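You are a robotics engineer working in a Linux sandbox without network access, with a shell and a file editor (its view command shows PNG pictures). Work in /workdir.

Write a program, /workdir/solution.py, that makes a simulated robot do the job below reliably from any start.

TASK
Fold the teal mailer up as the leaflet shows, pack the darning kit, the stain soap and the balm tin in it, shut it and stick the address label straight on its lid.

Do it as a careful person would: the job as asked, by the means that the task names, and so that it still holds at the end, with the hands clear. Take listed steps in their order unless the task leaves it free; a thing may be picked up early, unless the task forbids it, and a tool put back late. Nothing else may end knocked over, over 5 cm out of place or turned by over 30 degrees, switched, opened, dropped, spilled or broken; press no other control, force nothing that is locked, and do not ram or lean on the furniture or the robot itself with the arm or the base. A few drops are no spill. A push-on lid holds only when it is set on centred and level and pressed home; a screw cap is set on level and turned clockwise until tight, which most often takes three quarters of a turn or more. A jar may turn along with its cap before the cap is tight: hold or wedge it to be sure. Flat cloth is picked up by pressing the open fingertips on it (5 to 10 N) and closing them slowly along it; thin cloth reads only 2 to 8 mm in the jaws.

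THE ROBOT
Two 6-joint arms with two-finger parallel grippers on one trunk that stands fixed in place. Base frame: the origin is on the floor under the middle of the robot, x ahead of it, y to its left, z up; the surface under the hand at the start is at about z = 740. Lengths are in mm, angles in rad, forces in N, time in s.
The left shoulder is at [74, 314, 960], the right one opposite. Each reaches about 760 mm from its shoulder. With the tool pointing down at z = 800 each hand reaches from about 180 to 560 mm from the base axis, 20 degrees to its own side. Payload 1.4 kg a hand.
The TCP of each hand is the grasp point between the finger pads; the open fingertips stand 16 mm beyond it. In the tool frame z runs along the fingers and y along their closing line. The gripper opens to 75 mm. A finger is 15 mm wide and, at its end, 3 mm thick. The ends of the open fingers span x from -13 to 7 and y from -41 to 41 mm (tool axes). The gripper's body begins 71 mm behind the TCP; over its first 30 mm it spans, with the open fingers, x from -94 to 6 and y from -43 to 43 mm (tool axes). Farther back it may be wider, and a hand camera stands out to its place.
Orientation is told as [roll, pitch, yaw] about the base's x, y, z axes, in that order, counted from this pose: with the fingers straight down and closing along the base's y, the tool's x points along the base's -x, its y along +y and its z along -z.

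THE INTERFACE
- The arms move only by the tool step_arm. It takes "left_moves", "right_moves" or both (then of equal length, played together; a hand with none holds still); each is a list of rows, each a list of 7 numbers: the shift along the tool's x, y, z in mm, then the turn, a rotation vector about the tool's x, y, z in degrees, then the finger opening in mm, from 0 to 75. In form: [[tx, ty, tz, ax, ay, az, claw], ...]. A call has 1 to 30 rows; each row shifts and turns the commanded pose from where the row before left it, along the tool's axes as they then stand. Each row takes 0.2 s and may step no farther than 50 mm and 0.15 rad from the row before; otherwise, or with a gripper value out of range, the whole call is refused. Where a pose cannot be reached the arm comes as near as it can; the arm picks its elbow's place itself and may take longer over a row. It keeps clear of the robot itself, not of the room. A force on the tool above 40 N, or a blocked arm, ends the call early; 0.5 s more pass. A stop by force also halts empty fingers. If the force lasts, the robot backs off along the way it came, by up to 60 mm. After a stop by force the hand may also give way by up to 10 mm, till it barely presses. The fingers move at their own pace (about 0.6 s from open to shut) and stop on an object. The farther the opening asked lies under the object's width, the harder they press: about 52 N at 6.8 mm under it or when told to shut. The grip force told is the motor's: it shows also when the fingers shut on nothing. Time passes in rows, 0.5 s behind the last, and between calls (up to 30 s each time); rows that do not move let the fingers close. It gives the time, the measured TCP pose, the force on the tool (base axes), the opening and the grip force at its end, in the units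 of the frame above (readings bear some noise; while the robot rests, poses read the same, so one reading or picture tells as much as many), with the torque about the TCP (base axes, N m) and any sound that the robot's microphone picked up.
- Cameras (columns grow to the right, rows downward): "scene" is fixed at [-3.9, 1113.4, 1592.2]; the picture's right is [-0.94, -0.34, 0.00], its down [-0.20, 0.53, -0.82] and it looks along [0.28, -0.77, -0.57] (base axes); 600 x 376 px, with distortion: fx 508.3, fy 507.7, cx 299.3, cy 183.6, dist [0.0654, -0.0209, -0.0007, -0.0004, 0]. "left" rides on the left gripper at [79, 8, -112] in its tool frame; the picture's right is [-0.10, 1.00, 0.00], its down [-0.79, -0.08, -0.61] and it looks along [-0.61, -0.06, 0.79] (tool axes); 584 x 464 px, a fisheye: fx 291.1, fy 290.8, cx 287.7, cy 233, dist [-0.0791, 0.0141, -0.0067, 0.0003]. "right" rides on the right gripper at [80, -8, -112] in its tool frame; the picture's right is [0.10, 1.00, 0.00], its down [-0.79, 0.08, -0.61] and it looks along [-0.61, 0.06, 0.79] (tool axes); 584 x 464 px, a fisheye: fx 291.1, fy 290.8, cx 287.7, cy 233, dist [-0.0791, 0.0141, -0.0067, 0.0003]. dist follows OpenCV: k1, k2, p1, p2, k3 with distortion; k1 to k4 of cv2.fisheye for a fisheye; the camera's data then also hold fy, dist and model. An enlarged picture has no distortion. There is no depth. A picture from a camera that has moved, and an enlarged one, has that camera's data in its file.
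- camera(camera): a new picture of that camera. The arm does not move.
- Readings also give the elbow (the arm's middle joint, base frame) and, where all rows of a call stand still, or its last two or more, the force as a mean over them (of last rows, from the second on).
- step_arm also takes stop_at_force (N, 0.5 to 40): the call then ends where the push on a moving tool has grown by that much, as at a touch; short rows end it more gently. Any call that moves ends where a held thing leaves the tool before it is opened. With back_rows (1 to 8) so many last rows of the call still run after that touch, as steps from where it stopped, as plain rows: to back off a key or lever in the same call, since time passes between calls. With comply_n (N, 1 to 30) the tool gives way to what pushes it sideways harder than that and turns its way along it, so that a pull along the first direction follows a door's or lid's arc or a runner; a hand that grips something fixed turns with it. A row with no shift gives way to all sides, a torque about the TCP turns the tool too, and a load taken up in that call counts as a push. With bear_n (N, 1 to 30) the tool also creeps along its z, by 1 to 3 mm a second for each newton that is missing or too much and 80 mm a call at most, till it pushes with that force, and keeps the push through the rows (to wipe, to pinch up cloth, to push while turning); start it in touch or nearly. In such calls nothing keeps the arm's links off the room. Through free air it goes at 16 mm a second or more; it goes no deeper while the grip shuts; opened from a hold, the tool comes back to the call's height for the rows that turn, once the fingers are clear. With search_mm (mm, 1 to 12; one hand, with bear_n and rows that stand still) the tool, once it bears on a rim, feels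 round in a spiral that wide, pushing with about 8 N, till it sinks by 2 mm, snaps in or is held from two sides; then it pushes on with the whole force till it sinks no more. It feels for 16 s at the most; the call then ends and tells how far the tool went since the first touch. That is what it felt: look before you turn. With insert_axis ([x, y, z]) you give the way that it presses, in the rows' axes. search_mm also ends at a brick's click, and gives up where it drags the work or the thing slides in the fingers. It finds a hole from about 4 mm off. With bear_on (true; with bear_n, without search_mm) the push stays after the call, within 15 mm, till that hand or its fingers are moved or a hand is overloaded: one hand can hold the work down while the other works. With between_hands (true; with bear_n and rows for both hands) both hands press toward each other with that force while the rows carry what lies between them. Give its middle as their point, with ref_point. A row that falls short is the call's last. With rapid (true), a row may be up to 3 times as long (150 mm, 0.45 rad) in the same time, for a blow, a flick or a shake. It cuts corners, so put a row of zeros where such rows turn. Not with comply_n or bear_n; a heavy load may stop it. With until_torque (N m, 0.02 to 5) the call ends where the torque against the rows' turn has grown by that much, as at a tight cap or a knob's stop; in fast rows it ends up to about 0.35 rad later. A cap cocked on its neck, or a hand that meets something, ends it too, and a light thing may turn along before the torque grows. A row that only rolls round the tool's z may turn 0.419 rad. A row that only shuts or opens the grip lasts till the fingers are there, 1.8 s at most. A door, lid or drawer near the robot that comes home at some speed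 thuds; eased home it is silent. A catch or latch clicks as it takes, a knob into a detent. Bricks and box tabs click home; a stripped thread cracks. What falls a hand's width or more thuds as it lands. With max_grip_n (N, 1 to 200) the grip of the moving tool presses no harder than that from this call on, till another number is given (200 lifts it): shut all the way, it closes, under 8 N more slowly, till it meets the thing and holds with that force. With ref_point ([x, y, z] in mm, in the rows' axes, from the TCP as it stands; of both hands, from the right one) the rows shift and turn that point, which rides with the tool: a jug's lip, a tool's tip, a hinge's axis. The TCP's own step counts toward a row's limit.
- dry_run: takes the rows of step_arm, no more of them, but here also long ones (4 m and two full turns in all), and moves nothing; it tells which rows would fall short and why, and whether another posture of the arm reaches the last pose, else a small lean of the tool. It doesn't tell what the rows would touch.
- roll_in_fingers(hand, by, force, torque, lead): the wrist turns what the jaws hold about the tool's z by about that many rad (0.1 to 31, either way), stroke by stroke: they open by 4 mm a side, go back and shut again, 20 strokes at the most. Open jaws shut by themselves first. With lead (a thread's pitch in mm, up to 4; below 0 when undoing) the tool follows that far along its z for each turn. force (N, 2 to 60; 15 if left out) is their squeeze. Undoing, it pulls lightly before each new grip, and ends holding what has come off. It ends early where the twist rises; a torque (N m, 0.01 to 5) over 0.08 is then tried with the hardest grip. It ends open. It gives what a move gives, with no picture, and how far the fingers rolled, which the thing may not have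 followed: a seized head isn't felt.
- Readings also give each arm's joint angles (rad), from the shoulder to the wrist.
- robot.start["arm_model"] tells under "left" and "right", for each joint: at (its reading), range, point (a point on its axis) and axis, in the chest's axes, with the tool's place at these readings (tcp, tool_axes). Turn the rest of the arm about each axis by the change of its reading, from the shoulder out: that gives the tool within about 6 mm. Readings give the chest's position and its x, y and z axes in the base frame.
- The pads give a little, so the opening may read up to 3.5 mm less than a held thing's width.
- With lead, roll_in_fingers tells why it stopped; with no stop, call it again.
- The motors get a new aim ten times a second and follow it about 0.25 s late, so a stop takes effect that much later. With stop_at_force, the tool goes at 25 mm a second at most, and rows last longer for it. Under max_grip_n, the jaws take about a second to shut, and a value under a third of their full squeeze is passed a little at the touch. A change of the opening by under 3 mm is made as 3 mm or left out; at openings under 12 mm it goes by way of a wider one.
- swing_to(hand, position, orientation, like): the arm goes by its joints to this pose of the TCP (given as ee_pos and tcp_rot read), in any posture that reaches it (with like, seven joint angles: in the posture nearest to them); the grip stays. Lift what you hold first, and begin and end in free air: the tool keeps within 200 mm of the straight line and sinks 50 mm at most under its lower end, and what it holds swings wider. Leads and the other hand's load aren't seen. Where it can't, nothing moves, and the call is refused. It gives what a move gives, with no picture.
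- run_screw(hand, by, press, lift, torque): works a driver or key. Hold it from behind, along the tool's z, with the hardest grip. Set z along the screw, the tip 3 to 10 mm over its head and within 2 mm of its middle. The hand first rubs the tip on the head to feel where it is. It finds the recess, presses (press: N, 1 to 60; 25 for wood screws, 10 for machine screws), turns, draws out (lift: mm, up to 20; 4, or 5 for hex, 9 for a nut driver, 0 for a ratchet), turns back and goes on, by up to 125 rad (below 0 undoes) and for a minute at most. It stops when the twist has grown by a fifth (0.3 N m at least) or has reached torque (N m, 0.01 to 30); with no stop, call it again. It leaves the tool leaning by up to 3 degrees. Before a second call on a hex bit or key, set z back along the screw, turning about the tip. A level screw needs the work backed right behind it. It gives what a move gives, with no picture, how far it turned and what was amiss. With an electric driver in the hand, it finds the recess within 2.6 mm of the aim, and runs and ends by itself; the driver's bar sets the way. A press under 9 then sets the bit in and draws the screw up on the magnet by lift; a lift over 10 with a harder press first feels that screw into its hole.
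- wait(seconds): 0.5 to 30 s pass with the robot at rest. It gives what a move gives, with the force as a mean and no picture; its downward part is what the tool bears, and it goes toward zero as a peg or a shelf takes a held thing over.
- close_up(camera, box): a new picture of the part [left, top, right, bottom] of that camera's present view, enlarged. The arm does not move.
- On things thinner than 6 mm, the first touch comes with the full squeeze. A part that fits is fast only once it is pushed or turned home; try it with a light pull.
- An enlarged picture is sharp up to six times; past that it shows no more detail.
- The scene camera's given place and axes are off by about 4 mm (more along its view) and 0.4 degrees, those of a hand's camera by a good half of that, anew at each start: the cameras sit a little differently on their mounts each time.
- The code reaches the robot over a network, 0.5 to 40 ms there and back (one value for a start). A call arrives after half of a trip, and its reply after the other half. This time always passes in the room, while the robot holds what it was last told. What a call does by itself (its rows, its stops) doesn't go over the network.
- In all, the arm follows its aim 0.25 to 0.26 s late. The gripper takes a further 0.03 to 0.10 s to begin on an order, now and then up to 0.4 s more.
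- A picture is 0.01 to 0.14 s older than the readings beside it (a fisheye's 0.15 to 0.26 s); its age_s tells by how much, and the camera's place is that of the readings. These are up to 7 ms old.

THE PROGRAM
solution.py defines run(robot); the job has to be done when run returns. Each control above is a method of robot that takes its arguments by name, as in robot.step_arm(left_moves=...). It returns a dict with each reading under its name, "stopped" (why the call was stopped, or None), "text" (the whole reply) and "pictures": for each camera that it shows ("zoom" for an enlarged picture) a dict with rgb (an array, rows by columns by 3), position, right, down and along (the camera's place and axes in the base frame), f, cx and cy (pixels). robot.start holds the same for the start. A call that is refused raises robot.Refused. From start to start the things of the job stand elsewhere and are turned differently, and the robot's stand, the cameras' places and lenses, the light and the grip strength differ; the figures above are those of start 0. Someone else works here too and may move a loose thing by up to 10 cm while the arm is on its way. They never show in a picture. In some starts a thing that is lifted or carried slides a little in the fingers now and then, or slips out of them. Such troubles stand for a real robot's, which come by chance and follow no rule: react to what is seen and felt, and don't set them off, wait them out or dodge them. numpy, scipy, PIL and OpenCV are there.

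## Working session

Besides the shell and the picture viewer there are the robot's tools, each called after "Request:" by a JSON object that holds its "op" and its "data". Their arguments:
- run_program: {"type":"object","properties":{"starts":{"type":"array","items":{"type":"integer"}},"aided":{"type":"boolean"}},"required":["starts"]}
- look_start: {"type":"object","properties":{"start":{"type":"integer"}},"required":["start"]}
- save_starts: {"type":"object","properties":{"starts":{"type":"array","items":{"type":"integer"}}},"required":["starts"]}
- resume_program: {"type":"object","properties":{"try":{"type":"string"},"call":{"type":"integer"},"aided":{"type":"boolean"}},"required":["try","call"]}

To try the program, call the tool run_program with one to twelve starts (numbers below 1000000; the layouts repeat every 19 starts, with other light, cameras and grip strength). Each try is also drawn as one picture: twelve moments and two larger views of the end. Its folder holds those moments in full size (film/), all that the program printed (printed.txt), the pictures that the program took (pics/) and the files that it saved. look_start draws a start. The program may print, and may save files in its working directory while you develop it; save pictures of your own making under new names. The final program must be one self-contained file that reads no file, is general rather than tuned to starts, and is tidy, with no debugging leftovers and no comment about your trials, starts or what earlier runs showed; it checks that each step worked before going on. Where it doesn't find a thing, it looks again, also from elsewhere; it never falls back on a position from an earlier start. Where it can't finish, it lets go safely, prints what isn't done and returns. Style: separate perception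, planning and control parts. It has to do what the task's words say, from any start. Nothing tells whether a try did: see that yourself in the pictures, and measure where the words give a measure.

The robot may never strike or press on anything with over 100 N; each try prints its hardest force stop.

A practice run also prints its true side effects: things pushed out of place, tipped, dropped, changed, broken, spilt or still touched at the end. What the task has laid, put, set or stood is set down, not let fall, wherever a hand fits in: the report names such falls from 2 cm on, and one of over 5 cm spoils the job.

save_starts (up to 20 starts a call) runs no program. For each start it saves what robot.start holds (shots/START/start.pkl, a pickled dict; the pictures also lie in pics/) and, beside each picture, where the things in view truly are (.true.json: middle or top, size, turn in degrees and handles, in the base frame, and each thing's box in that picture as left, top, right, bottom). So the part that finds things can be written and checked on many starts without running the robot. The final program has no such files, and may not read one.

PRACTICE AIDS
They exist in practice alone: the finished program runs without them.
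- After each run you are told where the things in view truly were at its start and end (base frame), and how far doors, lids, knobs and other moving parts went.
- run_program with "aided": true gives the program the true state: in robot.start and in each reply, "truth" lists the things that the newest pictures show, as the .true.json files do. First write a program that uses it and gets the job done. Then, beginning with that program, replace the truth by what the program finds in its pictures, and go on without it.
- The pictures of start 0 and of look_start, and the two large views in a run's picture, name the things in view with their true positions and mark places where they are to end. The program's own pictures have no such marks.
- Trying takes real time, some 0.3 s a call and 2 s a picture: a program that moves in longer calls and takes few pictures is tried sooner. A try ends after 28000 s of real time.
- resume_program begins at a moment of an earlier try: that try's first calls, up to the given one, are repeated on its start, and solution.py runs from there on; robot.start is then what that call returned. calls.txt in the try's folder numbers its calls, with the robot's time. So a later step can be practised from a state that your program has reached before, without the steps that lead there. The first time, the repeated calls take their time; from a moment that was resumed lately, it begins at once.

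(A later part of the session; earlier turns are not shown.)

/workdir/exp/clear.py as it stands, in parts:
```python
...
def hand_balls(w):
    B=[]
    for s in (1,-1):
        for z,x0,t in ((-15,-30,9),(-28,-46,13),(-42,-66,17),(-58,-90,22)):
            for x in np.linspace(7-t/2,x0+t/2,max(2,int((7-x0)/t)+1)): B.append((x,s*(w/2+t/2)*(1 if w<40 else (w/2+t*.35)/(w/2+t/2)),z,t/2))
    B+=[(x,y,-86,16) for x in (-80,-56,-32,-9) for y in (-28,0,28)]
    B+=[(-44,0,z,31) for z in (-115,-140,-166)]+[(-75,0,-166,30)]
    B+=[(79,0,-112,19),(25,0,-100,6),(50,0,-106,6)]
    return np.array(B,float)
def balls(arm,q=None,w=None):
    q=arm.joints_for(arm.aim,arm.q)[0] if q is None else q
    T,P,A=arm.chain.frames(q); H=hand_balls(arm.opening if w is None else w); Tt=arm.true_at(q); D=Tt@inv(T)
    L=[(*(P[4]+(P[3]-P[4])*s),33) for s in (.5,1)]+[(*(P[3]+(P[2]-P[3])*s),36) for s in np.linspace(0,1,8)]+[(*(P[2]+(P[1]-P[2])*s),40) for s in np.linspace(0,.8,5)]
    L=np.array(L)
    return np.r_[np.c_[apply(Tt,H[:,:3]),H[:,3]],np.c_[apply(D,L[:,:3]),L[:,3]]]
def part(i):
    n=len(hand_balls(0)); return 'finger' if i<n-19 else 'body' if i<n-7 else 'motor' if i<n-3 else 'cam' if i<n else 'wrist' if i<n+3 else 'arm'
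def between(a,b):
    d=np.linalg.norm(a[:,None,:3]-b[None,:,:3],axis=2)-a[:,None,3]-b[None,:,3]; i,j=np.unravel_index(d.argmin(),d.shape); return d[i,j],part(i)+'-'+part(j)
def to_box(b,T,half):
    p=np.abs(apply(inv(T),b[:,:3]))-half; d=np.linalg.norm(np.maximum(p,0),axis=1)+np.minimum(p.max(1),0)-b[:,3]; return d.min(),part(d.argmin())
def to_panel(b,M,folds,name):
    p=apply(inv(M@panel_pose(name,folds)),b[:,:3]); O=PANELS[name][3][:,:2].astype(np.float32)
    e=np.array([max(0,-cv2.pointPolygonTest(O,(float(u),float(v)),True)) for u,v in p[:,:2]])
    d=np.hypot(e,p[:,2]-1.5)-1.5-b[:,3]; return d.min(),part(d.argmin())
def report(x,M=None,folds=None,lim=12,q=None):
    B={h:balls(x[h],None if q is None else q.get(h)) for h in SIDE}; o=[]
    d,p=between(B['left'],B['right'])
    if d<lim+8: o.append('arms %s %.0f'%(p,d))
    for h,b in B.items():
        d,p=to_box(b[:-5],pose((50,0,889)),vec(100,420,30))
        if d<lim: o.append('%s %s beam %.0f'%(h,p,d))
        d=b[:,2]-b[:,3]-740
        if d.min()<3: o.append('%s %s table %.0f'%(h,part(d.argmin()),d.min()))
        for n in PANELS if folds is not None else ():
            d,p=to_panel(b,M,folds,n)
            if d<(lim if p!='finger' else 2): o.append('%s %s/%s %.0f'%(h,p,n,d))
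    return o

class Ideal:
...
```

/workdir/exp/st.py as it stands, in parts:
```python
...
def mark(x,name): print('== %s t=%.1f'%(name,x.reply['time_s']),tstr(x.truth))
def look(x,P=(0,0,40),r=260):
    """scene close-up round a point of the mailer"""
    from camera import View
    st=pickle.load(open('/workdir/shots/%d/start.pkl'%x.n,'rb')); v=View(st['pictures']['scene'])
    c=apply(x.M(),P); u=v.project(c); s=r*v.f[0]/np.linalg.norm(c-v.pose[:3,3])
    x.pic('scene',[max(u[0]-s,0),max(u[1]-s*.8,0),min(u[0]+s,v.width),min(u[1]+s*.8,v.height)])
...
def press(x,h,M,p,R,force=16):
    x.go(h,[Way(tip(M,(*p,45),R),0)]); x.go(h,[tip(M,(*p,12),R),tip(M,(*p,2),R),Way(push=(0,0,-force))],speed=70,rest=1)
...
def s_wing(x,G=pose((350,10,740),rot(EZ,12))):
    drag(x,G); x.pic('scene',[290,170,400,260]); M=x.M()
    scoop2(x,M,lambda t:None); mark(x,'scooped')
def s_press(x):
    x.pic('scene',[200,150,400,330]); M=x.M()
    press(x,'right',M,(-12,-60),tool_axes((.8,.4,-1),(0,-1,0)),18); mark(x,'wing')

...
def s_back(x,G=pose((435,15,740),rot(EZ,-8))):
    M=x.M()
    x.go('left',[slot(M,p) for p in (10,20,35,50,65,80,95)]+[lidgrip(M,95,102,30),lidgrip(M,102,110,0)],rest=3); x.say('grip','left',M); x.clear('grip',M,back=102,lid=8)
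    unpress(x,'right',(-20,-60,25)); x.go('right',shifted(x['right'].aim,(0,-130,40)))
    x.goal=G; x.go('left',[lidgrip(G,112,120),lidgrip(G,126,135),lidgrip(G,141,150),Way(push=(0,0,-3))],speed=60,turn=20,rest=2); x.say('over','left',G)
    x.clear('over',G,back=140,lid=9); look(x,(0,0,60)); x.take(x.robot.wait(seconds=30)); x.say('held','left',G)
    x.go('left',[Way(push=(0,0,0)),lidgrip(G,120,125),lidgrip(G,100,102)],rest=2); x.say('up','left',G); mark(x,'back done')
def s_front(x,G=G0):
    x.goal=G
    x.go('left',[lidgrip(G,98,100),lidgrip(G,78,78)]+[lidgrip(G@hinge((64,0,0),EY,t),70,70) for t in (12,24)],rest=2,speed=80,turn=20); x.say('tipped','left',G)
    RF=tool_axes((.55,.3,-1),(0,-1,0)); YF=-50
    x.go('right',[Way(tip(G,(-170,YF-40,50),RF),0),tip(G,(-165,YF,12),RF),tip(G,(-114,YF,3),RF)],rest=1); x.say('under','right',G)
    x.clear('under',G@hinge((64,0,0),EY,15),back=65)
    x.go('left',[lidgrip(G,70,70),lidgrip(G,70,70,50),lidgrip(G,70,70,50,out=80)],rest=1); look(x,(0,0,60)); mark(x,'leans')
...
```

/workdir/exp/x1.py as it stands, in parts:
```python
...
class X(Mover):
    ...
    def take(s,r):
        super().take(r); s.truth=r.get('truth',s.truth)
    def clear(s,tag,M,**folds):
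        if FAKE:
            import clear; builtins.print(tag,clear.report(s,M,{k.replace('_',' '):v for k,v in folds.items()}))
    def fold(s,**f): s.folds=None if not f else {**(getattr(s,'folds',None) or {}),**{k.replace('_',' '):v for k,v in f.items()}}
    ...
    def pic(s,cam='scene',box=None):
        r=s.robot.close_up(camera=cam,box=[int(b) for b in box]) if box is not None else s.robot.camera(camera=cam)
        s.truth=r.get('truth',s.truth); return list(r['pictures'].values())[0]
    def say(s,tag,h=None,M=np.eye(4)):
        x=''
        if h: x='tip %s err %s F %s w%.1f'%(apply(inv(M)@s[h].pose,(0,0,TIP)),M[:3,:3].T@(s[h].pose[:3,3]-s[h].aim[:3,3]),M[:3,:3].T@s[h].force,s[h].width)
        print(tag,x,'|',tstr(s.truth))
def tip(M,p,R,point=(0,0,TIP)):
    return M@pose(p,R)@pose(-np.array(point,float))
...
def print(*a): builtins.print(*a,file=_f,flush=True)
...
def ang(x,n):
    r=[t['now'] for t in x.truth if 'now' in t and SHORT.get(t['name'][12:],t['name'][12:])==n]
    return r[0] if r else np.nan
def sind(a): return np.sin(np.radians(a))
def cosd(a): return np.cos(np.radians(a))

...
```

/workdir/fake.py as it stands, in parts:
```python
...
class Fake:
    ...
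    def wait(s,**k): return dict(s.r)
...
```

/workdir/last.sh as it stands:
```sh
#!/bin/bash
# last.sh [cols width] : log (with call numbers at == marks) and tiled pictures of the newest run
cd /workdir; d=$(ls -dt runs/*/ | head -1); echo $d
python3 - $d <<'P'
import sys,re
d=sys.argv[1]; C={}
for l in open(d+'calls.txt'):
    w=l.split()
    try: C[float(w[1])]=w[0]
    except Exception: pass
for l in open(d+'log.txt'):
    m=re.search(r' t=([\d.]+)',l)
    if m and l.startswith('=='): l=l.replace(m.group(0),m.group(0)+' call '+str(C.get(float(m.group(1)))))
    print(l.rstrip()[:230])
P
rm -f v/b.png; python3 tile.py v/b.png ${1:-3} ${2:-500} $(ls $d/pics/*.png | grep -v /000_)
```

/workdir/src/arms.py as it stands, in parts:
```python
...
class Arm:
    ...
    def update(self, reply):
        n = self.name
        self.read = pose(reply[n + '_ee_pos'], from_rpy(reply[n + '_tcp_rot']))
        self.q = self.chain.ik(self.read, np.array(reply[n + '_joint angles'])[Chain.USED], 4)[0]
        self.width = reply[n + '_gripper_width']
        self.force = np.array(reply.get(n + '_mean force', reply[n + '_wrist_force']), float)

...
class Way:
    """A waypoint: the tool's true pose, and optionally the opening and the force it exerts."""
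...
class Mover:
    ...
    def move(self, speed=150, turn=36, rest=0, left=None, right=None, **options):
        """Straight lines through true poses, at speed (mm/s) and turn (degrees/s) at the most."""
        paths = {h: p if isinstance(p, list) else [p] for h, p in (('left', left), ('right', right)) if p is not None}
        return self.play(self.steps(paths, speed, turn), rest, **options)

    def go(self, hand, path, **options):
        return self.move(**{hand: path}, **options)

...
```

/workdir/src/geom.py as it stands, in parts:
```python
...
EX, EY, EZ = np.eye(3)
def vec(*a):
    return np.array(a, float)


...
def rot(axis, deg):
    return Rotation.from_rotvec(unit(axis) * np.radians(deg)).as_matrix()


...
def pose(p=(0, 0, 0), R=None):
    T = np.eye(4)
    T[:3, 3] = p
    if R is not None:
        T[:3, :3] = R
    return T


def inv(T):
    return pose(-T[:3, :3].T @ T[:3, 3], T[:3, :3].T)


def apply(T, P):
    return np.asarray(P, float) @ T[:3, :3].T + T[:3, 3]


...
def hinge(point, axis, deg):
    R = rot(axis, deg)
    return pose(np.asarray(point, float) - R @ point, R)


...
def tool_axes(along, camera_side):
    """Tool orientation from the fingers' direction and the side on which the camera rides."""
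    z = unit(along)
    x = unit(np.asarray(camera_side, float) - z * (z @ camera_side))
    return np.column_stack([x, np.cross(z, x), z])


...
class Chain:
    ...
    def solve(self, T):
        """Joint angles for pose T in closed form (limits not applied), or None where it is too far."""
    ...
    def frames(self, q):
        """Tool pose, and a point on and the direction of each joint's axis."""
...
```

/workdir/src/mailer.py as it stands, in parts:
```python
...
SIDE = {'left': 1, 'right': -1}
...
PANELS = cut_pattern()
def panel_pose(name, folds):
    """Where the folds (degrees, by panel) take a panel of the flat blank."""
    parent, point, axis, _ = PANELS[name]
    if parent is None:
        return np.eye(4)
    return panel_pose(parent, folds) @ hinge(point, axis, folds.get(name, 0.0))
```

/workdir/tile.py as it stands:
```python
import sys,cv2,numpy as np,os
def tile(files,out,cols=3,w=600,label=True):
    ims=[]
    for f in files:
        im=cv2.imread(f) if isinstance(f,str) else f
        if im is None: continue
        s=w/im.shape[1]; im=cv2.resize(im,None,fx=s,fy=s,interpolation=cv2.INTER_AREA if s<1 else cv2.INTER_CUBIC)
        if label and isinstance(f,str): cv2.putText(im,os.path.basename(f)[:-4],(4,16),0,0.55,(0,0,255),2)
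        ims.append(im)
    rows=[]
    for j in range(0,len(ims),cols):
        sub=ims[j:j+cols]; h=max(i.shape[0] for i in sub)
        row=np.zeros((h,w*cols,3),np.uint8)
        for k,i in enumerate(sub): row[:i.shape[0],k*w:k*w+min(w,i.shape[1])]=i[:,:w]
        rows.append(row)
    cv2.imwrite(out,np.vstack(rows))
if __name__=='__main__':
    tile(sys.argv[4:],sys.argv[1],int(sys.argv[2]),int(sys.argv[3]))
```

```bash
cd /workdir && python3 - <<'E'
s=open('exp/clear.py').read()
a=s.index('def to_panel'); b=s.index('def report')
s=s[:a]+'''def _planes(n):
    O=cv2.convexHull(PANELS[n][3][:,:2].astype(np.float32))[:,0].astype(float); D=np.roll(O,-1,0)-O
    N=np.c_[D[:,1],-D[:,0]]; N/=np.linalg.norm(N,axis=1)[:,None]; c=(N*O).sum(1)
    if (N@O.mean(0)-c).max()>0: N,c=-N,-c
    return N,c
PLANES={n:_planes(n) for n in PANELS}
def to_panel(b,M,folds,name,T=None):
    p=apply(inv(M@panel_pose(name,folds) if T is None else T),b[:,:3]); N,c=PLANES[name]
    e=np.maximum((p[:,:2]@N.T-c).max(1),0)
    d=np.hypot(e,p[:,2]-1.5)-1.5-b[:,3]; return d.min(),part(d.argmin())
'''+s[b:]+'''
from functools import lru_cache
_hb=hand_balls
hand_balls=lru_cache(None)(lambda w:_hb(w))
_CH={}
def chain(h):
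    if not _CH:
        from off import CH; _CH.update(CH)
    return _CH[h]
@lru_cache(None)
def _panels(f): return {n:panel_pose(n,dict(f)) for n in PANELS}
def score(M,folds,hands,touch=(),why=False,boxes=()):
    """hands: {h:(T,opening)}; smallest of all clearances (mm), joint margin counted 60 mm/rad"""
    B={}; o=[]
    for h,(T,w) in hands.items():
        q=chain(h).solve(T)
        if q is None: return (-200,h+' far') if why else -200
        m=np.minimum(q-chain(h).range[:,0],chain(h).range[:,1]-q)
        o.append((60*m.min(),'%s j%d'%(h,m.argmin()+1))); b=B[h]=balls(Ideal(chain(h)),q,w)
        o.append((60*(q[2]-.45),h+' stretched'))
        o.append((to_box(b[:-5],pose((50,0,889)),vec(100,420,30))[0]-10,h+' beam'))
        nf=len(hand_balls(w))-19; bb=b.copy(); bb[:nf,3]-=8
        o.append(((bb[:,2]-bb[:,3]-740).min()+4,h+' table'))
        for T,half in boxes: o.append((to_box(b,T,half)[0],h+' box'))
        for n,P in _panels(tuple(sorted(folds.items()))).items() if folds is not None else ():
            d,p=to_panel(b[nf:] if (h,n) in touch or n in touch or n=='base' else bb,M,folds,n,M@P); o.append((d,'%s/%s'%(h,n)))
    if len(B)==2: d,p=between(B['left'],B['right']); o.append((d-5,'arms '+p))
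    return min(o) if why else min(o)[0]
def design(f,lo,hi,n=600,seed=0,x0=None):
    """f(x) -> list of score() arguments"""
    r=np.random.default_rng(seed); lo,hi=np.array(lo,float),np.array(hi,float)
    def val(x,floor=-1e9):
        S=[]
        for a in f(x):
            S.append(score(*a))
            if S[-1]<floor: return S[-1]
        return min(S)+.02*np.mean(S)
    best=(-1e9,None) if x0 is None else (val(np.array(x0,float)),np.array(x0,float))
    for i in range(n):
        x=r.uniform(lo,hi) if i<n/3 and (x0 is None or i%2) else np.clip(best[1]+r.normal(size=len(lo))*(hi-lo)*.2*(1-i/n)*(r.random(len(lo))<.6),lo,hi)
        v=val(x,best[0]-2)
        if v>best[0]: best=v,x
    print(np.round(best[1],2).tolist(),[(round(d),t) for d,t in (score(*a,why=True) if len(a)==4 else score(*a[:4],True,*a[5:]) for a in f(best[1]))])
    return best[1]
def lean(ax,ay,cam):
    """fingers lean ax towards +X and ay towards +Y (degrees); camera at heading cam"""
    return tool_axes((np.tan(np.radians(ax)),np.tan(np.radians(ay)),-1),(np.cos(np.radians(cam)),np.sin(np.radians(cam)),0))
def tipat(M,p,R,point=(0,0,16)): return M@pose(p,R)@pose(-np.array(point,float))
'''
open('exp/clear.py','w').write(s)
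E
cat > /tmp/s2.py <<'E'
import sys; sys.path.insert(0,'/workdir/exp'); sys.path.insert(0,'/workdir/src')
from clear import *
import time
def fgrip(M,F,b,Y=-60,r=32,e=None):
    W=M@hinge((-64,0,1.5),EY,F)
    z=vec(np.cos(np.radians(b)),np.sin(np.radians(b)),0)
    return W@pose((-64-r,Y,1.5),rot(EY,0 if e is None else e)@tool_axes(z,(0,-1,0)))@pose((0,0,-16))
def lidgrip(M,B,phi,b=33):
    L=M@hinge((64,0,1.5),EY,-B)@hinge((132.5,0,1.5),EY,B-phi)
    return L@pose((194,76,0),rot(EZ,-b)@rot(EX,-90)@tool_axes((0,0,-1),(-1,0,0)))@pose((0,0,-16))
def f(x):
    M=pose((x[0],40,740),rot(EZ,x[1])); b,Y=x[2:4]; Mt=M@hinge((64,0,0),EY,32)
    P=(tipat(M,(x[4],x[5],3),lean(*x[6:9])),0)
    yield Mt,{'back':70},{'left':(lidgrip(Mt,70,70),3),'right':(fgrip(Mt,0,b,Y,e=x[9]),75)},('front','lid','left wing','tuck','right front ear')
    yield M,{'back':75,'front':90},{'left':P,'right':(fgrip(M,90,b,Y),3)},('front','right front ear')
    yield M,{'back':75,'front':140},{'left':P,'right':(fgrip(M,140,b,Y,50,-50)@pose((0,0,0)),30)},(('right','front'),'right front ear')
t=time.time()
design(f,[380,10,0,-70,0,20,-30,-50,90,10],[440,40,35,-30,35,80,30,0,270,30]); print(time.time()-t)
E
python3 /tmp/s2.py
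```

```text
[380.1, 25.87, 33.22, -60.46, 31.84, 78.06, 12.47, -11.03, 90.0, 13.75] [(13, 'left/left wing'), (36, 'left/lid'), (25, 'left/front')]
2.1492373943328857
```

```bash
cd /workdir && python3 - <<'E'
s=open('exp/st.py').read()
s=s[:s.index('def s_front(')]+'''from clear import lean
def fgrip(M,F,r=32,e=0,opening=None,out=0,b=30,Y=-60):
    W=M@hinge((-64,0,1.5),EY,F)
    return Way(W@pose((-64-r,Y,1.5),rot(EY,e)@tool_axes((cosd(b),sind(b),0),(0,-1,0)))@pose((0,0,-16-out)),opening)
def s_front(x,G=pose((395,30,740),rot(EZ,27))):
    x.goal=G; Mt=G@hinge((64,0,0),EY,32)
    x.go('left',[lidgrip(G,98,100),lidgrip(G,78,78)]+[lidgrip(G@hinge((64,0,0),EY,t),72,72) for t in (12,22,32)],rest=2,speed=80,turn=20); x.say('tipped','left',G)
    x.go('right',[fgrip(Mt,0,32,18,75,70),fgrip(Mt,0,32,18)],rest=1); x.say('round','right',G); look(x,(0,0,60))
    x.go('right',fgrip(Mt,0,32,18,0),rest=2); x.say('pinch','right',G)
    x.go('left',[lidgrip(Mt,72,72,50),lidgrip(Mt,72,72,50,out=90)],rest=1); mark(x,'handed')
def s_front2(x,G=pose((395,30,740),rot(EZ,27))):
    x.go('right',[fgrip(G@hinge((64,0,0),EY,t),F) for t,F in ((20,40),(8,65),(0,85))]+[Way(push=(0,0,-4))],rest=2,turn=25); x.say('down','right',G)
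    look(x,(0,0,60)); M=x.M(); RP=lean(10,-12,90); x.fold(back=75,front=85)
    x.go('left',[Way(tip(M,(120,260,170),RP),0),tip(M,(10,230,170),RP),tip(M,(10,90,80),RP)])
    press(x,'left',M,(22,70),RP,18); x.say('press','left',M); mark(x,'front 85'); x.fold()
    def w(F,r=50): return Way(fgrip(M,F,r,85-F).T@pose((0,side*15,0)),30)
    side=np.sign(fgrip(M,90).T[:3,1]@M[:3,0])
    x.go('right',[Way(push=(0,0,0)),w(85,32),w(90),w(110),w(130),w(145)],speed=70,rest=2); x.say('front','right',M)
    x.go('right',Way(push=M[:3,:3]@vec(3,0,-4)),rest=2); x.say('front','right',M); look(x,(0,0,60))
    x.take(x.robot.wait(seconds=30)); x.say('held','right',M)
    x.go('right',[Way(push=(0,0,0))]+[w(a) for a in (120,100,82)]+[w(82,100)],speed=100,rest=2); mark(x,'front done'); look(x,(0,0,60))
'''
open('exp/st.py','w').write(s)
E
cat > solution.py <<'E'
import sys; sys.path.insert(0,'/workdir/exp')
from st import *
def run(robot):
    x=X(robot)
    if FAKE: s_wing(x); s_press(x); s_back(x)
    s_front(x); s_front2(x)
E
python3 fake.py
```

```text
grip ['left finger/lid -3', 'left finger/tuck -1', 'left finger/left wing -3']
over ['left finger/lid -3', 'left finger/tuck -1', 'left finger/left wing -3']
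FAIL Trouble('the left hand cannot reach [507. 216. 840.] [-0.1  1.3  0.7  1.6  0.4 -0.9]') [('solution.py', 6), ('st.py', 59)]
```

```bash
cd /workdir && sed -i 's/pose((395,30,740),rot(EZ,27))/pose((400,10,740),rot(EZ,33))/' exp/st.py && python3 fake.py
```

```text
grip ['left finger/lid -3', 'left finger/tuck -1', 'left finger/left wing -3']
over ['left finger/lid -3', 'left finger/tuck -1', 'left finger/left wing -3']
[('s_front2', 63)] {'right finger/front': -2.0}
[('s_front2', 64)] {'right finger/front': -2.0}
[('s_front2', 64)] {'right finger/front': -2.0}
ok 40 calls 76 s
```

Request:
{"op": "resume_program", "data": {"try": "029_start9", "call": 26, "aided": true}}

```text
start 9: the program ran to its end; ended at 142 s after 16 calls; force stops 0; side effects: care parcel is still touched; care parcel front is still touched; picture: runs/031_start9/film.png
truly, at the start (base frame, mm): teal mailer middle [436.0, 37.0, 741.0], turned -104.0 degrees; darning kit middle [434.0, 381.0, 748.0], turned -53.0 degrees; teal mailer inside top [440.0, 36.0, 743.0], turned -104.0 degrees; stain soap middle [655.0, 276.0, 748.0], turned -172.0 degrees; balm tin middle [629.0, 367.0, 748.0], turned 85.0 degrees; address label middle [432.0, -355.0, 815.0], turned -90.0 degrees; teal mailer left front ear middle [373.0, 185.0, 741.0], turned to -0.0 degrees (shut 90.0, open 0.0); label feeder middle [470.0, -354.0, 777.0], turned -90.0 degrees; teal mailer left wall top middle [478.0, 207.0, 741.0], turned to 0.0 degrees (shut 90.0, open 0.0); teal mailer left inner wall middle [486.0, 243.0, 741.0], turned to 0.0 degrees (shut 90.0, open 0.0); teal mailer left outer wall middle [469.0, 171.0, 741.0], turned to 0.0 degrees (shut 90.0, open 0.0); teal mailer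 front wall middle [341.0, 60.0, 741.0], turned to 0.0 degrees (shut 90.0, open 0.0); teal mailer right inner wall middle [385.0, -168.0, 741.0], turned to 0.0 degrees (shut 90.0, open 0.0); teal mailer left back ear middle [560.0, 139.0, 741.0], turned to 0.0 degrees (shut 90.0, open 0.0); teal mailer right wall top middle [394.0, -133.0, 741.0], turned to 0.0 degrees (shut 90.0, open 0.0); teal mailer right front ear middle [311.0, -65.0, 741.0], turned to -0.0 degrees (shut 90.0, open 0.0)
truly, at the end (base frame, mm): teal mailer middle [445.0, 13.0, 741.0], turned -50.0 degrees; teal mailer inside top [448.0, 15.0, 743.0], turned -50.0 degrees; stain soap middle [655.0, 276.0, 748.0], turned -172.0 degrees; balm tin middle [629.0, 367.0, 748.0], turned 85.0 degrees; address label middle [432.0, -355.0, 815.0], turned -90.0 degrees; teal mailer front wall middle [396.0, -28.0, 775.0], turned to 90.4 degrees (shut 90.0, open 0.0); teal mailer left outer wall middle [356.0, 118.0, 742.0], turned to 0.2 degrees (shut 90.0, open 0.0); teal mailer right front ear middle [479.0, -127.0, 774.0], turned to 1.1 degrees (shut 90.0, open 0.0); teal mailer left back ear middle [421.0, 161.0, 772.0], turned to 0.2 degrees (shut 90.0, open 0.0); teal mailer back wall middle [504.0, 62.0, 773.0], turned to 66.4 degrees (shut 90.0, open 0.0); teal mailer left front ear middle [314.0, 71.0, 774.0], turned to 1.2 degrees (shut 90.0, open 0.0); teal mailer left wall top middle [332.0, 147.0, 742.0], turned to 0.4 degrees (shut 90.0, open 0.0); teal mailer right outer wall middle [533.0, -93.0, 742.0], turned to 0.0 degrees (shut 90.0, open 0.0); teal mailer left inner wall middle [309.0, 175.0, 742.0], turned to -0.0 degrees (shut 90.0, open 0.0); teal mailer right wall top middle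 [557.0, -122.0, 742.0], turned to 0.7 degrees (shut 90.0, open 0.0); teal mailer left lid wing middle [458.0, 176.0, 862.0], turned to 4.7 degrees (shut 90.0, open 0.0)
truly, parts that move: teal mailer left front ear turns from 90 (shut) to 0 (open) degrees: -0 at the start, -0 to 1.3 on the way, 1.2 at the end; teal mailer left wall top turns from 90 (shut) to 0 (open) degrees: 0 at the start, 0 to 0.4 on the way, 0.4 at the end; teal mailer left inner wall turns from 90 (shut) to 0 (open) degrees: 0 at the start, 0 to 0 on the way, -0 at the end; teal mailer left outer wall turns from 90 (shut) to 0 (open) degrees: 0 at the start, -0.1 to 1.7 on the way, 0.2 at the end; teal mailer front wall turns from 90 (shut) to 0 (open) degrees: 0 at the start, 0 to 90.4 on the way, 90.4 at the end; teal mailer right inner wall turns from 90 (shut) to 0 (open) degrees: 0 at the start, 0 to 0.6 on the way, 0.6 at the end; teal mailer left back ear turns from 90 (shut) to 0 (open) degrees: 0 at the start, -7 to 0.3 on the way, 0.2 at the end; teal mailer right wall top turns from 90 (shut) to 0 (open) degrees: 0 at the start, 0 to 0.8 on the way, 0.7 at the end
```

```bash
cd /workdir && ./last.sh 2 600
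```

```text
runs/031_start9/
tipped tip [165.5  74.1  88.9] err [-0.  -1.8  5.2] F [-2.7  0.4  1. ] w2.3 | [416.0, 1.0, 769.0] 35 t23 B=64.2 F=0.9 L=-0.7 lbe=0.3 lo=1.7 lt=0.4 lw=1
round tip [-72.  -59.4  86.6] err [-1.1  0.5  0.5] F [-1.6 -0.8  1.9] w75.0 | [417.0, 1.0, 769.0] 35 t23 B=64.2 F=0.9 L=-0.7 lbe=0.3 lfe=1.3 lo=1.3 lt=0.4 lw=0.8 rt=0.8
pinch tip [-70.4 -60.2  86.5] err [ 0.5 -0.2  0.5] F [-2.7 -0.7  2.1] w5.0 | [424.0, 6.0, 770.0] 36 t26 B=66.9 F=17.4 L=-0.5 lbe=0.3 lfe=1.2 lw=-0.9 rfe=1.1 ro=0.5 rt=0.8
== handed t=95.7 call 31 [427.0, 8.0, 771.0] 36 t27 F=15 L=-0.4 lbe=0.3 lfe=1.2 lw=4.7 rfe=1.1 ri=0.6 ro=0.5 rt=0.8
down tip [-44.8 -61.6  43.9] err [20.8 -1.4 10.5] F [-0.1  0.5  5.7] w2.6 | [435.0, 10.0, 741.0] 35 t0 B=66.3 F=77.6 lbe=0.3 lfe=1.2 lw=4.7 rbe=-1.2 rfe=1.1 ri=0.6 ro=0.7 rt=0.8
press tip [20.4 71.6  2.6] err [-1.5  1.5  0.7] F [-0.5  1.8 18.8] w0.0 | [435.0, 10.0, 741.0] 35 t0 B=66.3 F=77.6 lbe=0.3 lfe=1.2 lo=0.4 lt=0.4 lw=4.7 rfe=1.1 ro=0.7
== front 85 t=106.6 call 36 [435.0, 10.0, 741.0] 35 t0 B=66.3 F=77.6 lbe=0.3 lfe=1.2 lo=0.4 lt=0.4 lw=4.7 rfe=1.1 ro=0.7
   STOP None ['right hand out of reach, approached as far as the arm can: row 10 (row 10: the arm would meet the other arm; short by 3.0 mm and 0.0 rad)']
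front tip [-49.3 -55.8  44.6] err [ 2.   3.9 -0.4] F [-8.5  1.2  0.5] w30.6 | [442.0, 11.0, 741.0] 39 t0 B=66.3 F=80.8 lbe=0.3 lfe=1.2 lo=0.3 lt=0.4 rfe=1.1 rt=0.8
   STOP None ['right hand out of reach, approached as far as the arm can: row 1 (row 1: the arm would meet the other arm; short by 8.0 mm and 0.035 rad)']
front tip [-49.5 -56.3  45.5] err [2.1 3.4 0.5] F [-9.9  0.8  2.1] w2.9 | [443.0, 12.0, 741.0] 39 t0 B=66.4 F=90.2 lbe=0.3 lfe=1.2 lo=0.3 lt=0.4 rfe=1.1 rt=0.7
held tip [-49.5 -55.7  45.6] err [2.  4.1 0.6] F [-5.  -0.8  1.9] w2.8 | [444.0, 12.0, 741.0] 39 t0 B=66.4 F=90.2 lfe=1.2 lo=0.3 lt=0.4 rfe=1.1 rt=0.7
   STOP None ['right hand out of reach, approached as far as the arm can: row 3 (row 3: the arm would meet the other arm; short by 9.0 mm and 0.0 rad)']
== front done t=142.0 call 41 [445.0, 13.0, 741.0] 40 t0 B=66.4 F=90.4 lfe=1.2 lt=0.4 rfe=1.1 rt=0.7
```

View /workdir/v/b.png

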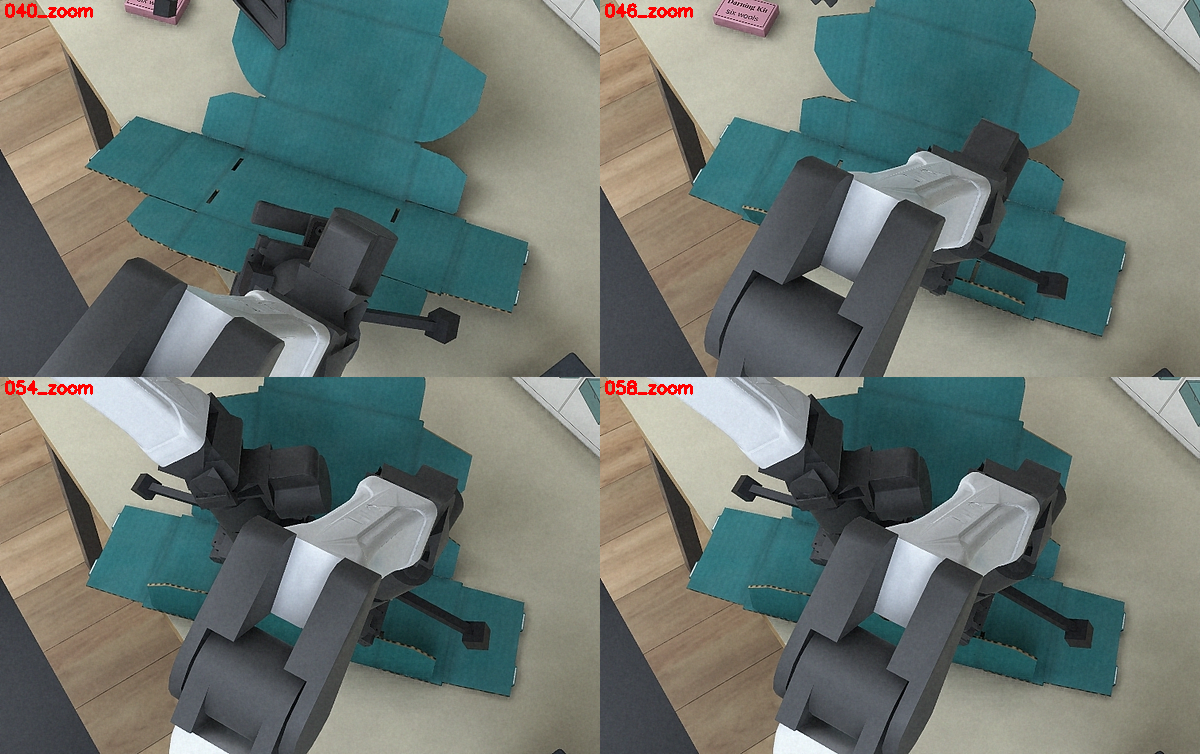

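```bash
cd /workdir
python3 - <<'E'
s=open('exp/clear.py').read()
s=s.replace("+[(-75,0,-166,30)]\n","+[(-44,0,-100,33)]\n")
s=s.replace("L=[(*(P[4]+(P[3]-P[4])*s),33) for s in (.5,1)]+","W=apply(T,(-44,0,-166)); a=A[4]*np.sign(A[4]@np.cross(A[3],P[3]-W))*HS\n    L=[(*(W+a*s),31) for s in (38,68)]+[(*(W+(P[3]-W)*s),34) for s in (.5,1)]+")
s=s.replace("def balls(","HS=1\ndef balls(").replace("'wrist' if i<n+3","'wrist' if i<n+5")
open('exp/clear.py','w').write(s)
E
cat > /tmp/s3.py <<'E'
import sys,pickle; sys.path.insert(0,'/workdir/exp'); sys.path.insert(0,'/workdir/src')
import clear
from clear import *
np.set_printoptions(precision=2,suppress=True)
m=pickle.load(open('/workdir/runs/031_start9/moves.pkl','rb'))
qL=[e['q'] for e in m if e['h']=='left'][-1]
for e in m[-4:]:
    bl=balls(Ideal(chain('left')),qL,0); br=balls(Ideal(chain('right')),e['q'],30); print(e['h'],e['ok'],between(bl,br))
T,P,A=chain('left').frames(qL); W=apply(T,(-44,0,-166)); n=len(hand_balls(0))
print(W,P,A,bl[n:n+4])
E
python3 /tmp/s3.py
```

```text
left True (np.float64(-15.450023966138325), 'wrist-wrist')
right False (np.float64(17.69396979164111), 'wrist-body')
right False (np.float64(18.550648121641657), 'wrist-body')
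right False (np.float64(10.992897457229596), 'wrist-body')
[402.94  61.44 923.59] [[  60.1   299.9   919.  ]
 [  76.45  288.46  959.9 ]
 [ 227.51  183.37 1149.27]
 [ 392.52   68.69  996.81]
 [ 434.78   39.33  930.56]
 [ 409.32   60.36  889.18]] [[ 0.    0.   -1.  ]
 [ 0.57  0.82  0.  ]
 [ 0.57  0.82 -0.  ]
 [ 0.57  0.82 -0.  ]
 [ 0.81 -0.56  0.17]
 [-0.18  0.03  0.98]] [[433.68  40.06 930.06  31.  ]
 [457.95  23.18 935.16  31.  ]
 [397.73  65.07 960.2   34.  ]
 [392.52  68.69 996.81  34.  ]]
```

```bash
cd /workdir && sed -i "s/o.append((d-5,'arms '+p))/o.append((d-20,'arms '+p))/; s/if d<lim+8: o.append('arms/if d<25: o.append('arms/" exp/clear.py && cat > exp/gen.py <<'E'
from clear import *
def sind(a): return np.sin(np.radians(a))
def cosd(a): return np.cos(np.radians(a))
def mirror(h,T):
    S=np.diag([1.,SIDE[h],1,1]); return S@T@S
def wallgrip(F=90,b=30,Y=-60,r=36):
    return hinge((-64,0,1.5),EY,F)@pose((-64-r,Y,1.5),tool_axes((cosd(b),sind(b),0),(0,-1,0)))@pose((0,0,-16))
def ear(s,a,R,rho=42,z=14,off=7):
    """s=-1 front, +1 back (left side)"""
    return tipat(np.eye(4),(s*(64-rho*sind(a)+off*cosd(a)),100+rho*cosd(a)+off*sind(a),z),R)
def flap(o,i,r=45,off=2):
    """point on the outer face of the inner wall: outer wall at o, top creases together at i"""
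    T=panel_pose('left inner',{'left outer':o,'left top':i/2,'left inner':i/2})
    return apply(T,(0,178+r,-off))
def roll(o,i,t,w,X=0,r=40,tw=0,yaw=0):
    p=flap(o,i,r)+(X,0,0)
    return tipat(np.eye(4),p,rot(EZ,-yaw)@rot(EX,-t)@rot(EY,-tw)@tool_axes((0,0,-1),(-1,0,0)),(0,w/2,16))
E
cat > /tmp/s2.py <<'E'
import sys; sys.path.insert(0,'/workdir/exp'); sys.path.insert(0,'/workdir/src')
from gen import *
FL=('left outer','left top','left inner','front','right front ear')
def f(x):
    M=pose((x[0],x[1],740),rot(EZ,x[2])); H=(M@wallgrip(),3); f0={'back':75,'front':90}
    for a in (-15,90,140):
        yield M,{**f0,'left front ear':max(a,0)},{'right':H,'left':(M@ear(-1,a,lean(*x[3:6])),0)},FL+('left front ear',)
    f0['left front ear']=80
    for a in (-25,90,140):
        yield M,{**f0,'left back ear':max(a,0)},{'right':H,'left':(M@ear(1,a,lean(*x[6:9])),0)},FL+('left back ear',)
    f0['left back ear']=90; f0['left front ear']=90
    for o,i,t,w,tw in ((-2,0,12,75,0),(8,0,58,75,10),(90,0,x[9],20,x[10]),(90,90,x[9],0,x[10]),(90,170,x[11],0,x[10])):
        yield M,{**f0,'left outer':max(o,0),'left top':i/2,'left inner':i/2},{'right':H,'left':(M@roll(o,i,t,w,x[12],70 if o<0 else 40,tw,x[13] if o>50 else 0),w)},FL
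for s in range(2): design(f,[360,-60,-30, -20,-55,45, -20,-55,45, -20,-20,-25,-25,-40],[460,80,15, 30,-20,180, 30,-20,180, 40,30,10,10,60],1500,s)
E
python3 /tmp/s2.py
```

```text
[388.46, -55.39, 2.67, 7.78, -28.82, 145.16, -2.75, -53.79, 66.11, 22.65, 19.08, -6.66, -9.14, -11.8] [(39, 'left beam'), (29, 'left/left wing'), (29, 'left/front'), (17, 'left j6'), (17, 'left/left inner'), (17, 'left/left front ear'), (30, 'left table'), (34, 'left j5'), (44, 'right/front'), (44, 'right/front'), (18, 'left/left front ear')]
[366.77, 53.43, -10.66, 17.65, -42.74, 165.99, 21.48, -49.37, 92.29, 14.13, 8.89, -14.35, -25.0, -7.27] [(40, 'left table'), (40, 'left table'), (23, 'left/front'), (13, 'left/left wing'), (13, 'left/left front ear'), (13, 'left/left front ear'), (30, 'left table'), (34, 'left j4'), (44, 'right/front'), (44, 'right/front'), (20, 'left/left front ear')]
```

```bash
cd /workdir && cat >> exp/st.py <<'E'

from gen import wallgrip,ear,flap,roll,mirror
def s_hold(x,G=pose((395,0,740),rot(EZ,-5))):
    M=x.M(); F=85 if FAKE else ang(x,'F')
    x.go('left',[Way(push=(0,0,0)),tip(M,(10,90,80),lean(10,-12,90)),tip(M,(0,300,170),lean(10,-12,90))])
    g=inv(M@hinge((-64,0,1.5),EY,F))@x['right'].aim; x.goal=G
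    x.go('right',[Way(G@hinge((-64,0,1.5),EY,91)@g,push=(0,0,-2)),Way(push=(0,0,-12))],speed=60,turn=20,rest=2); x.say('hold','right',G)
    look(x,(0,80,40),200); mark(x,'held')
def s_ears(x,h='left',end=150):
    M=x.M(); x.fold(back=70,front=90)
    for s,R,name in ((-1,lean(10,-35,150),'front'),(1,lean(5,-52,75),'back')):
        def e(a,**k): return M@mirror(h,ear(s,a,R,**k))
        x.go(h,[Way(e(-30,rho=110,z=70),0),e(-38,rho=75,z=25),e(-45,rho=52)],rest=1); x.say(name,h,M); x.fold()
        for A in ((-10,20,50),(75,100),(125,end)):
            x.go(h,[e(a) for a in A],speed=70,rest=2); x.say('%s %d'%(name,A[-1]),h,M)
        look(x,(0,80,40),200); x.take(x.robot.wait(seconds=15)); x.say('held',h,M)
        x.go(h,[e(120),e(90),e(65),e(65,rho=60,off=40,z=60),e(60,rho=60,off=130,z=120)],speed=100,rest=2); mark(x,name+' ear')
    look(x,(0,80,40),200)
E
cat > solution.py <<'E'
import sys; sys.path.insert(0,'/workdir/exp')
from st import *
def run(robot):
    x=X(robot)
    if FAKE:
        x.goal=pose((435,10,740),rot(EZ,35)); x.move(left=Way(tip(x.goal,(22,70,3),lean(10,-12,90)),0),right=Way(x.goal@wallgrip(85),0))
    x.pic('scene',[200,150,400,330])
    s_hold(x); s_ears(x)
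E
python3 fake.py
```

```text
[('s_ears', 83)] {'right finger/front': -3.0}
FAIL Trouble('the left hand cannot reach [537. 193. 820.] [-0.   1.   1.2  1.1  0.7 -2.1]') [('solution.py', 8), ('st.py', 83)]
```

```bash
cd /workdir && sed -i 's/lean(5,-52,75)/lean(5,-50,90)/' exp/st.py && python3 fake.py
```

```text
[('s_ears', 83)] {'right finger/front': -3.0}
ok 18 calls 36 s
```

Request:
{"op": "resume_program", "data": {"try": "031_start9", "call": 36, "aided": true}}

```text
start 9: the program ran to its end; ended at 170 s after 19 calls; force stops 0; side effects: care parcel front is still touched; picture: runs/032_start9/film.png
truly, at the start (base frame, mm): teal mailer middle [436.0, 37.0, 741.0], turned -104.0 degrees; darning kit middle [434.0, 381.0, 748.0], turned -53.0 degrees; teal mailer inside top [440.0, 36.0, 743.0], turned -104.0 degrees; stain soap middle [655.0, 276.0, 748.0], turned -172.0 degrees; balm tin middle [629.0, 367.0, 748.0], turned 85.0 degrees; address label middle [432.0, -355.0, 815.0], turned -90.0 degrees; teal mailer left front ear middle [373.0, 185.0, 741.0], turned to -0.0 degrees (shut 90.0, open 0.0); label feeder middle [470.0, -354.0, 777.0], turned -90.0 degrees; teal mailer left wall top middle [478.0, 207.0, 741.0], turned to 0.0 degrees (shut 90.0, open 0.0); teal mailer left inner wall middle [486.0, 243.0, 741.0], turned to 0.0 degrees (shut 90.0, open 0.0); teal mailer left outer wall middle [469.0, 171.0, 741.0], turned to 0.0 degrees (shut 90.0, open 0.0); teal mailer front wall middle [341.0, 60.0, 741.0], turned to 0.0 degrees (shut 90.0, open 0.0); teal mailer right inner wall middle [385.0, -168.0, 741.0], turned to 0.0 degrees (shut 90.0, open 0.0); teal mailer left back ear middle [560.0, 139.0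, 741.0], turned to 0.0 degrees (shut 90.0, open 0.0); teal mailer right wall top middle [394.0, -133.0, 741.0], turned to 0.0 degrees (shut 90.0, open 0.0); teal mailer right front ear middle [311.0, -65.0, 741.0], turned to -0.0 degrees (shut 90.0, open 0.0)
truly, at the end (base frame, mm): teal mailer middle [398.0, -1.0, 741.0], turned -100.0 degrees; darning kit middle [434.0, 381.0, 748.0], turned -53.0 degrees; teal mailer inside top [402.0, -2.0, 743.0], turned -100.0 degrees; stain soap middle [655.0, 276.0, 748.0], turned -172.0 degrees; balm tin middle [629.0, 367.0, 748.0], turned 85.0 degrees; address label middle [432.0, -355.0, 815.0], turned -90.0 degrees; teal mailer front wall middle [336.0, 10.0, 775.0], turned to 91.3 degrees (shut 90.0, open 0.0); teal mailer right front ear middle [314.0, -117.0, 774.0], turned to 1.1 degrees (shut 90.0, open 0.0); teal mailer right outer wall middle [374.0, -137.0, 742.0], turned to 0.3 degrees (shut 90.0, open 0.0); teal mailer back wall middle [470.0, -14.0, 775.0], turned to 75.2 degrees (shut 90.0, open 0.0); teal mailer right wall top middle [368.0, -174.0, 742.0], turned to 0.7 degrees (shut 90.0, open 0.0); teal mailer left inner wall middle [435.0, 207.0, 742.0], turned to -0.0 degrees (shut 90.0, open 0.0); teal mailer left front ear middle [382.0, 107.0, 774.0], turned to 81.4 degrees (shut 90.0, open 0.0); teal mailer left lid wing middle [504.0, 97.0, 871.0], turned to 25.7 degrees (shut 90.0, open 0.0); teal mailer right back ear middle [448.0, -141.0, 773.0], turned to -1.2 degrees (shut 90.0, open 0.0); teal mailer left wall top middle [429.0, 171.0, 742.0], turned to 0.3 degrees (shut 90.0, open 0.0)
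truly, parts that move: teal mailer left front ear turns from 90 (shut) to 0 (open) degrees: -0 at the start, -0 to 136.9 on the way, 81.4 at the end; teal mailer left wall top turns from 90 (shut) to 0 (open) degrees: 0 at the start, 0 to 0.4 on the way, 0.3 at the end; teal mailer left inner wall turns from 90 (shut) to 0 (open) degrees: 0 at the start, 0 to 0 on the way, -0 at the end; teal mailer left outer wall turns from 90 (shut) to 0 (open) degrees: 0 at the start, 0 to 1.7 on the way, 0.1 at the end; teal mailer front wall turns from 90 (shut) to 0 (open) degrees: 0 at the start, 0 to 91.3 on the way, 91.3 at the end; teal mailer right inner wall turns from 90 (shut) to 0 (open) degrees: 0 at the start, 0 to 0.6 on the way, 0.6 at the end; teal mailer left back ear turns from 90 (shut) to 0 (open) degrees: 0 at the start, -1.2 to 117.5 on the way, 117.5 at the end; teal mailer right wall top turns from 90 (shut) to 0 (open) degrees: 0 at the start, 0 to 0.8 on the way, 0.7 at the end
```

```bash
cd /workdir && ./last.sh 3 500
```

```text
runs/032_start9/
hold tip [-63.9 -31.8  44. ] err [23.7  5.7  3.8] F [ 1.3  1.3 11.8] w2.6 | [399.0, 8.0, 741.0] -6 t0 B=66.3 F=89.7 L=-0.5 lfe=1.2 rbe=-1.2 rfe=1.1 ri=0.6 ro=0.7 rt=0.8
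== held t=114.1 call 40 [399.0, 8.0, 741.0] -6 t0 B=66.3 F=89.7 L=-0.5 lfe=1.2 rbe=-1.2 rfe=1.1 ri=0.6 ro=0.7 rt=0.8
front tip [-107.3  132.1   14.6] err [-1.5  0.4  0.6] F [0.4 0.8 1.6] w0.0 | [399.0, 8.0, 741.0] -6 t0 B=66.3 F=89.7 lfe=1.2 lo=0.3 lt=0.4 rbe=-1.2 rfe=1.1 ro=0.7 rt=0.8
front 50 tip [-42.3 133.   13.6] err [-5.8  0.7 -0.4] F [-3.1  0.9  1.1] w0.0 | [399.0, 8.0, 741.0] -6 t0 B=66.3 F=89.7 lbe=0.3 lfe=49.6 lo=0.3 lt=0.4 rfe=1.1 ro=0.7 rt=0.8
front 100 tip [-24.9 104.   12.7] err [-3.4  4.2 -1.2] F [-2.7  1.6  1.1] w0.0 | [399.0, 8.0, 741.0] -6 t0 B=66.3 F=89.7 lbe=0.3 lfe=86.4 lo=0.3 lt=0.4 rfe=1.1 ro=0.7 rt=0.8
front 150 tip [-32.9  71.7  11.4] err [ 3.8  4.3 -2.5] F [ 2.4  0.9 -0.8] w0.0 | [399.0, 8.0, 741.0] -6 t0 B=66.3 F=89.7 lbe=0.3 lfe=136.1 lo=0.3 lt=0.4 rfe=1.1 ro=0.7 rt=0.8
held tip [-33.3  71.3  11.5] err [ 3.5  4.  -2.4] F [ 1.8  0.8 -0.7] w0.0 | [399.0, 8.0, 741.0] -6 t0 B=66.3 F=89.7 lfe=136.9 lo=0.3 lt=0.4 rfe=1.1 ro=0.7 rt=0.8
== front ear t=141.8 call 47 [399.0, 8.0, 741.0] -6 t0 B=66.3 F=89.7 lfe=81.5 lt=0.4 rbe=-1.2 rfe=1.1 ri=0.6 ro=0.7 rt=0.8
back tip [116.9 147.2  19.3] err [10.5 15.4  5.2] F [2.6 4.1 1.9] w0.0 | [398.0, 5.0, 741.0] -8 t0 B=65.8 F=90.3 lt=0.4 lw=6.6 rfe=1.1 ro=0.5 rt=0.7
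back 50 tip [ 49.7 140.8  18.6] err [12.6  8.5  4.5] F [3.7 4.1 0. ] w0.0 | [398.0, 5.0, 741.0] -8 t0 B=90.3 F=90.4 lbe=30.2 lfe=81.4 lt=0.4 lw=5.5 rfe=1.1 ro=0.5
back 100 tip [ 32.1 108.2  19.6] err [10.2  8.6  5.6] F [1.8 4.6 1.4] w0.0 | [399.0, -2.0, 741.0] -10 t0 B=79 F=91.2 lbe=69.3 lfe=81.4 lt=0.4 lw=56.9 rfe=1.1 ro=0.3
back 150 tip [34.9 72.  12.8] err [-2.   4.8 -1. ] F [-2.   1.2  0.6] w0.0 | [399.0, -2.0, 741.0] -10 t0 B=77 F=91.3 lbe=116.4 lfe=81.4 lt=0.4 lw=25.7 rfe=1.1 ro=0.3
held tip [35.4 71.5 13. ] err [-1.6  4.2 -0.8] F [-1.6  1.1  0.5] w0.0 | [398.0, -2.0, 741.0] -10 t0 B=77 F=91.3 lbe=117.5 lfe=81.4 lt=0.3 lw=25.7 rfe=1.1 ro=0.3
== back ear t=170.2 call 55 [398.0, -1.0, 741.0] -10 t0 B=75.2 F=91.3 lfe=81.4 lt=0.3 lw=25.7 rbe=-1.2 rfe=1.1 ro=0.3 rt=0.7
```

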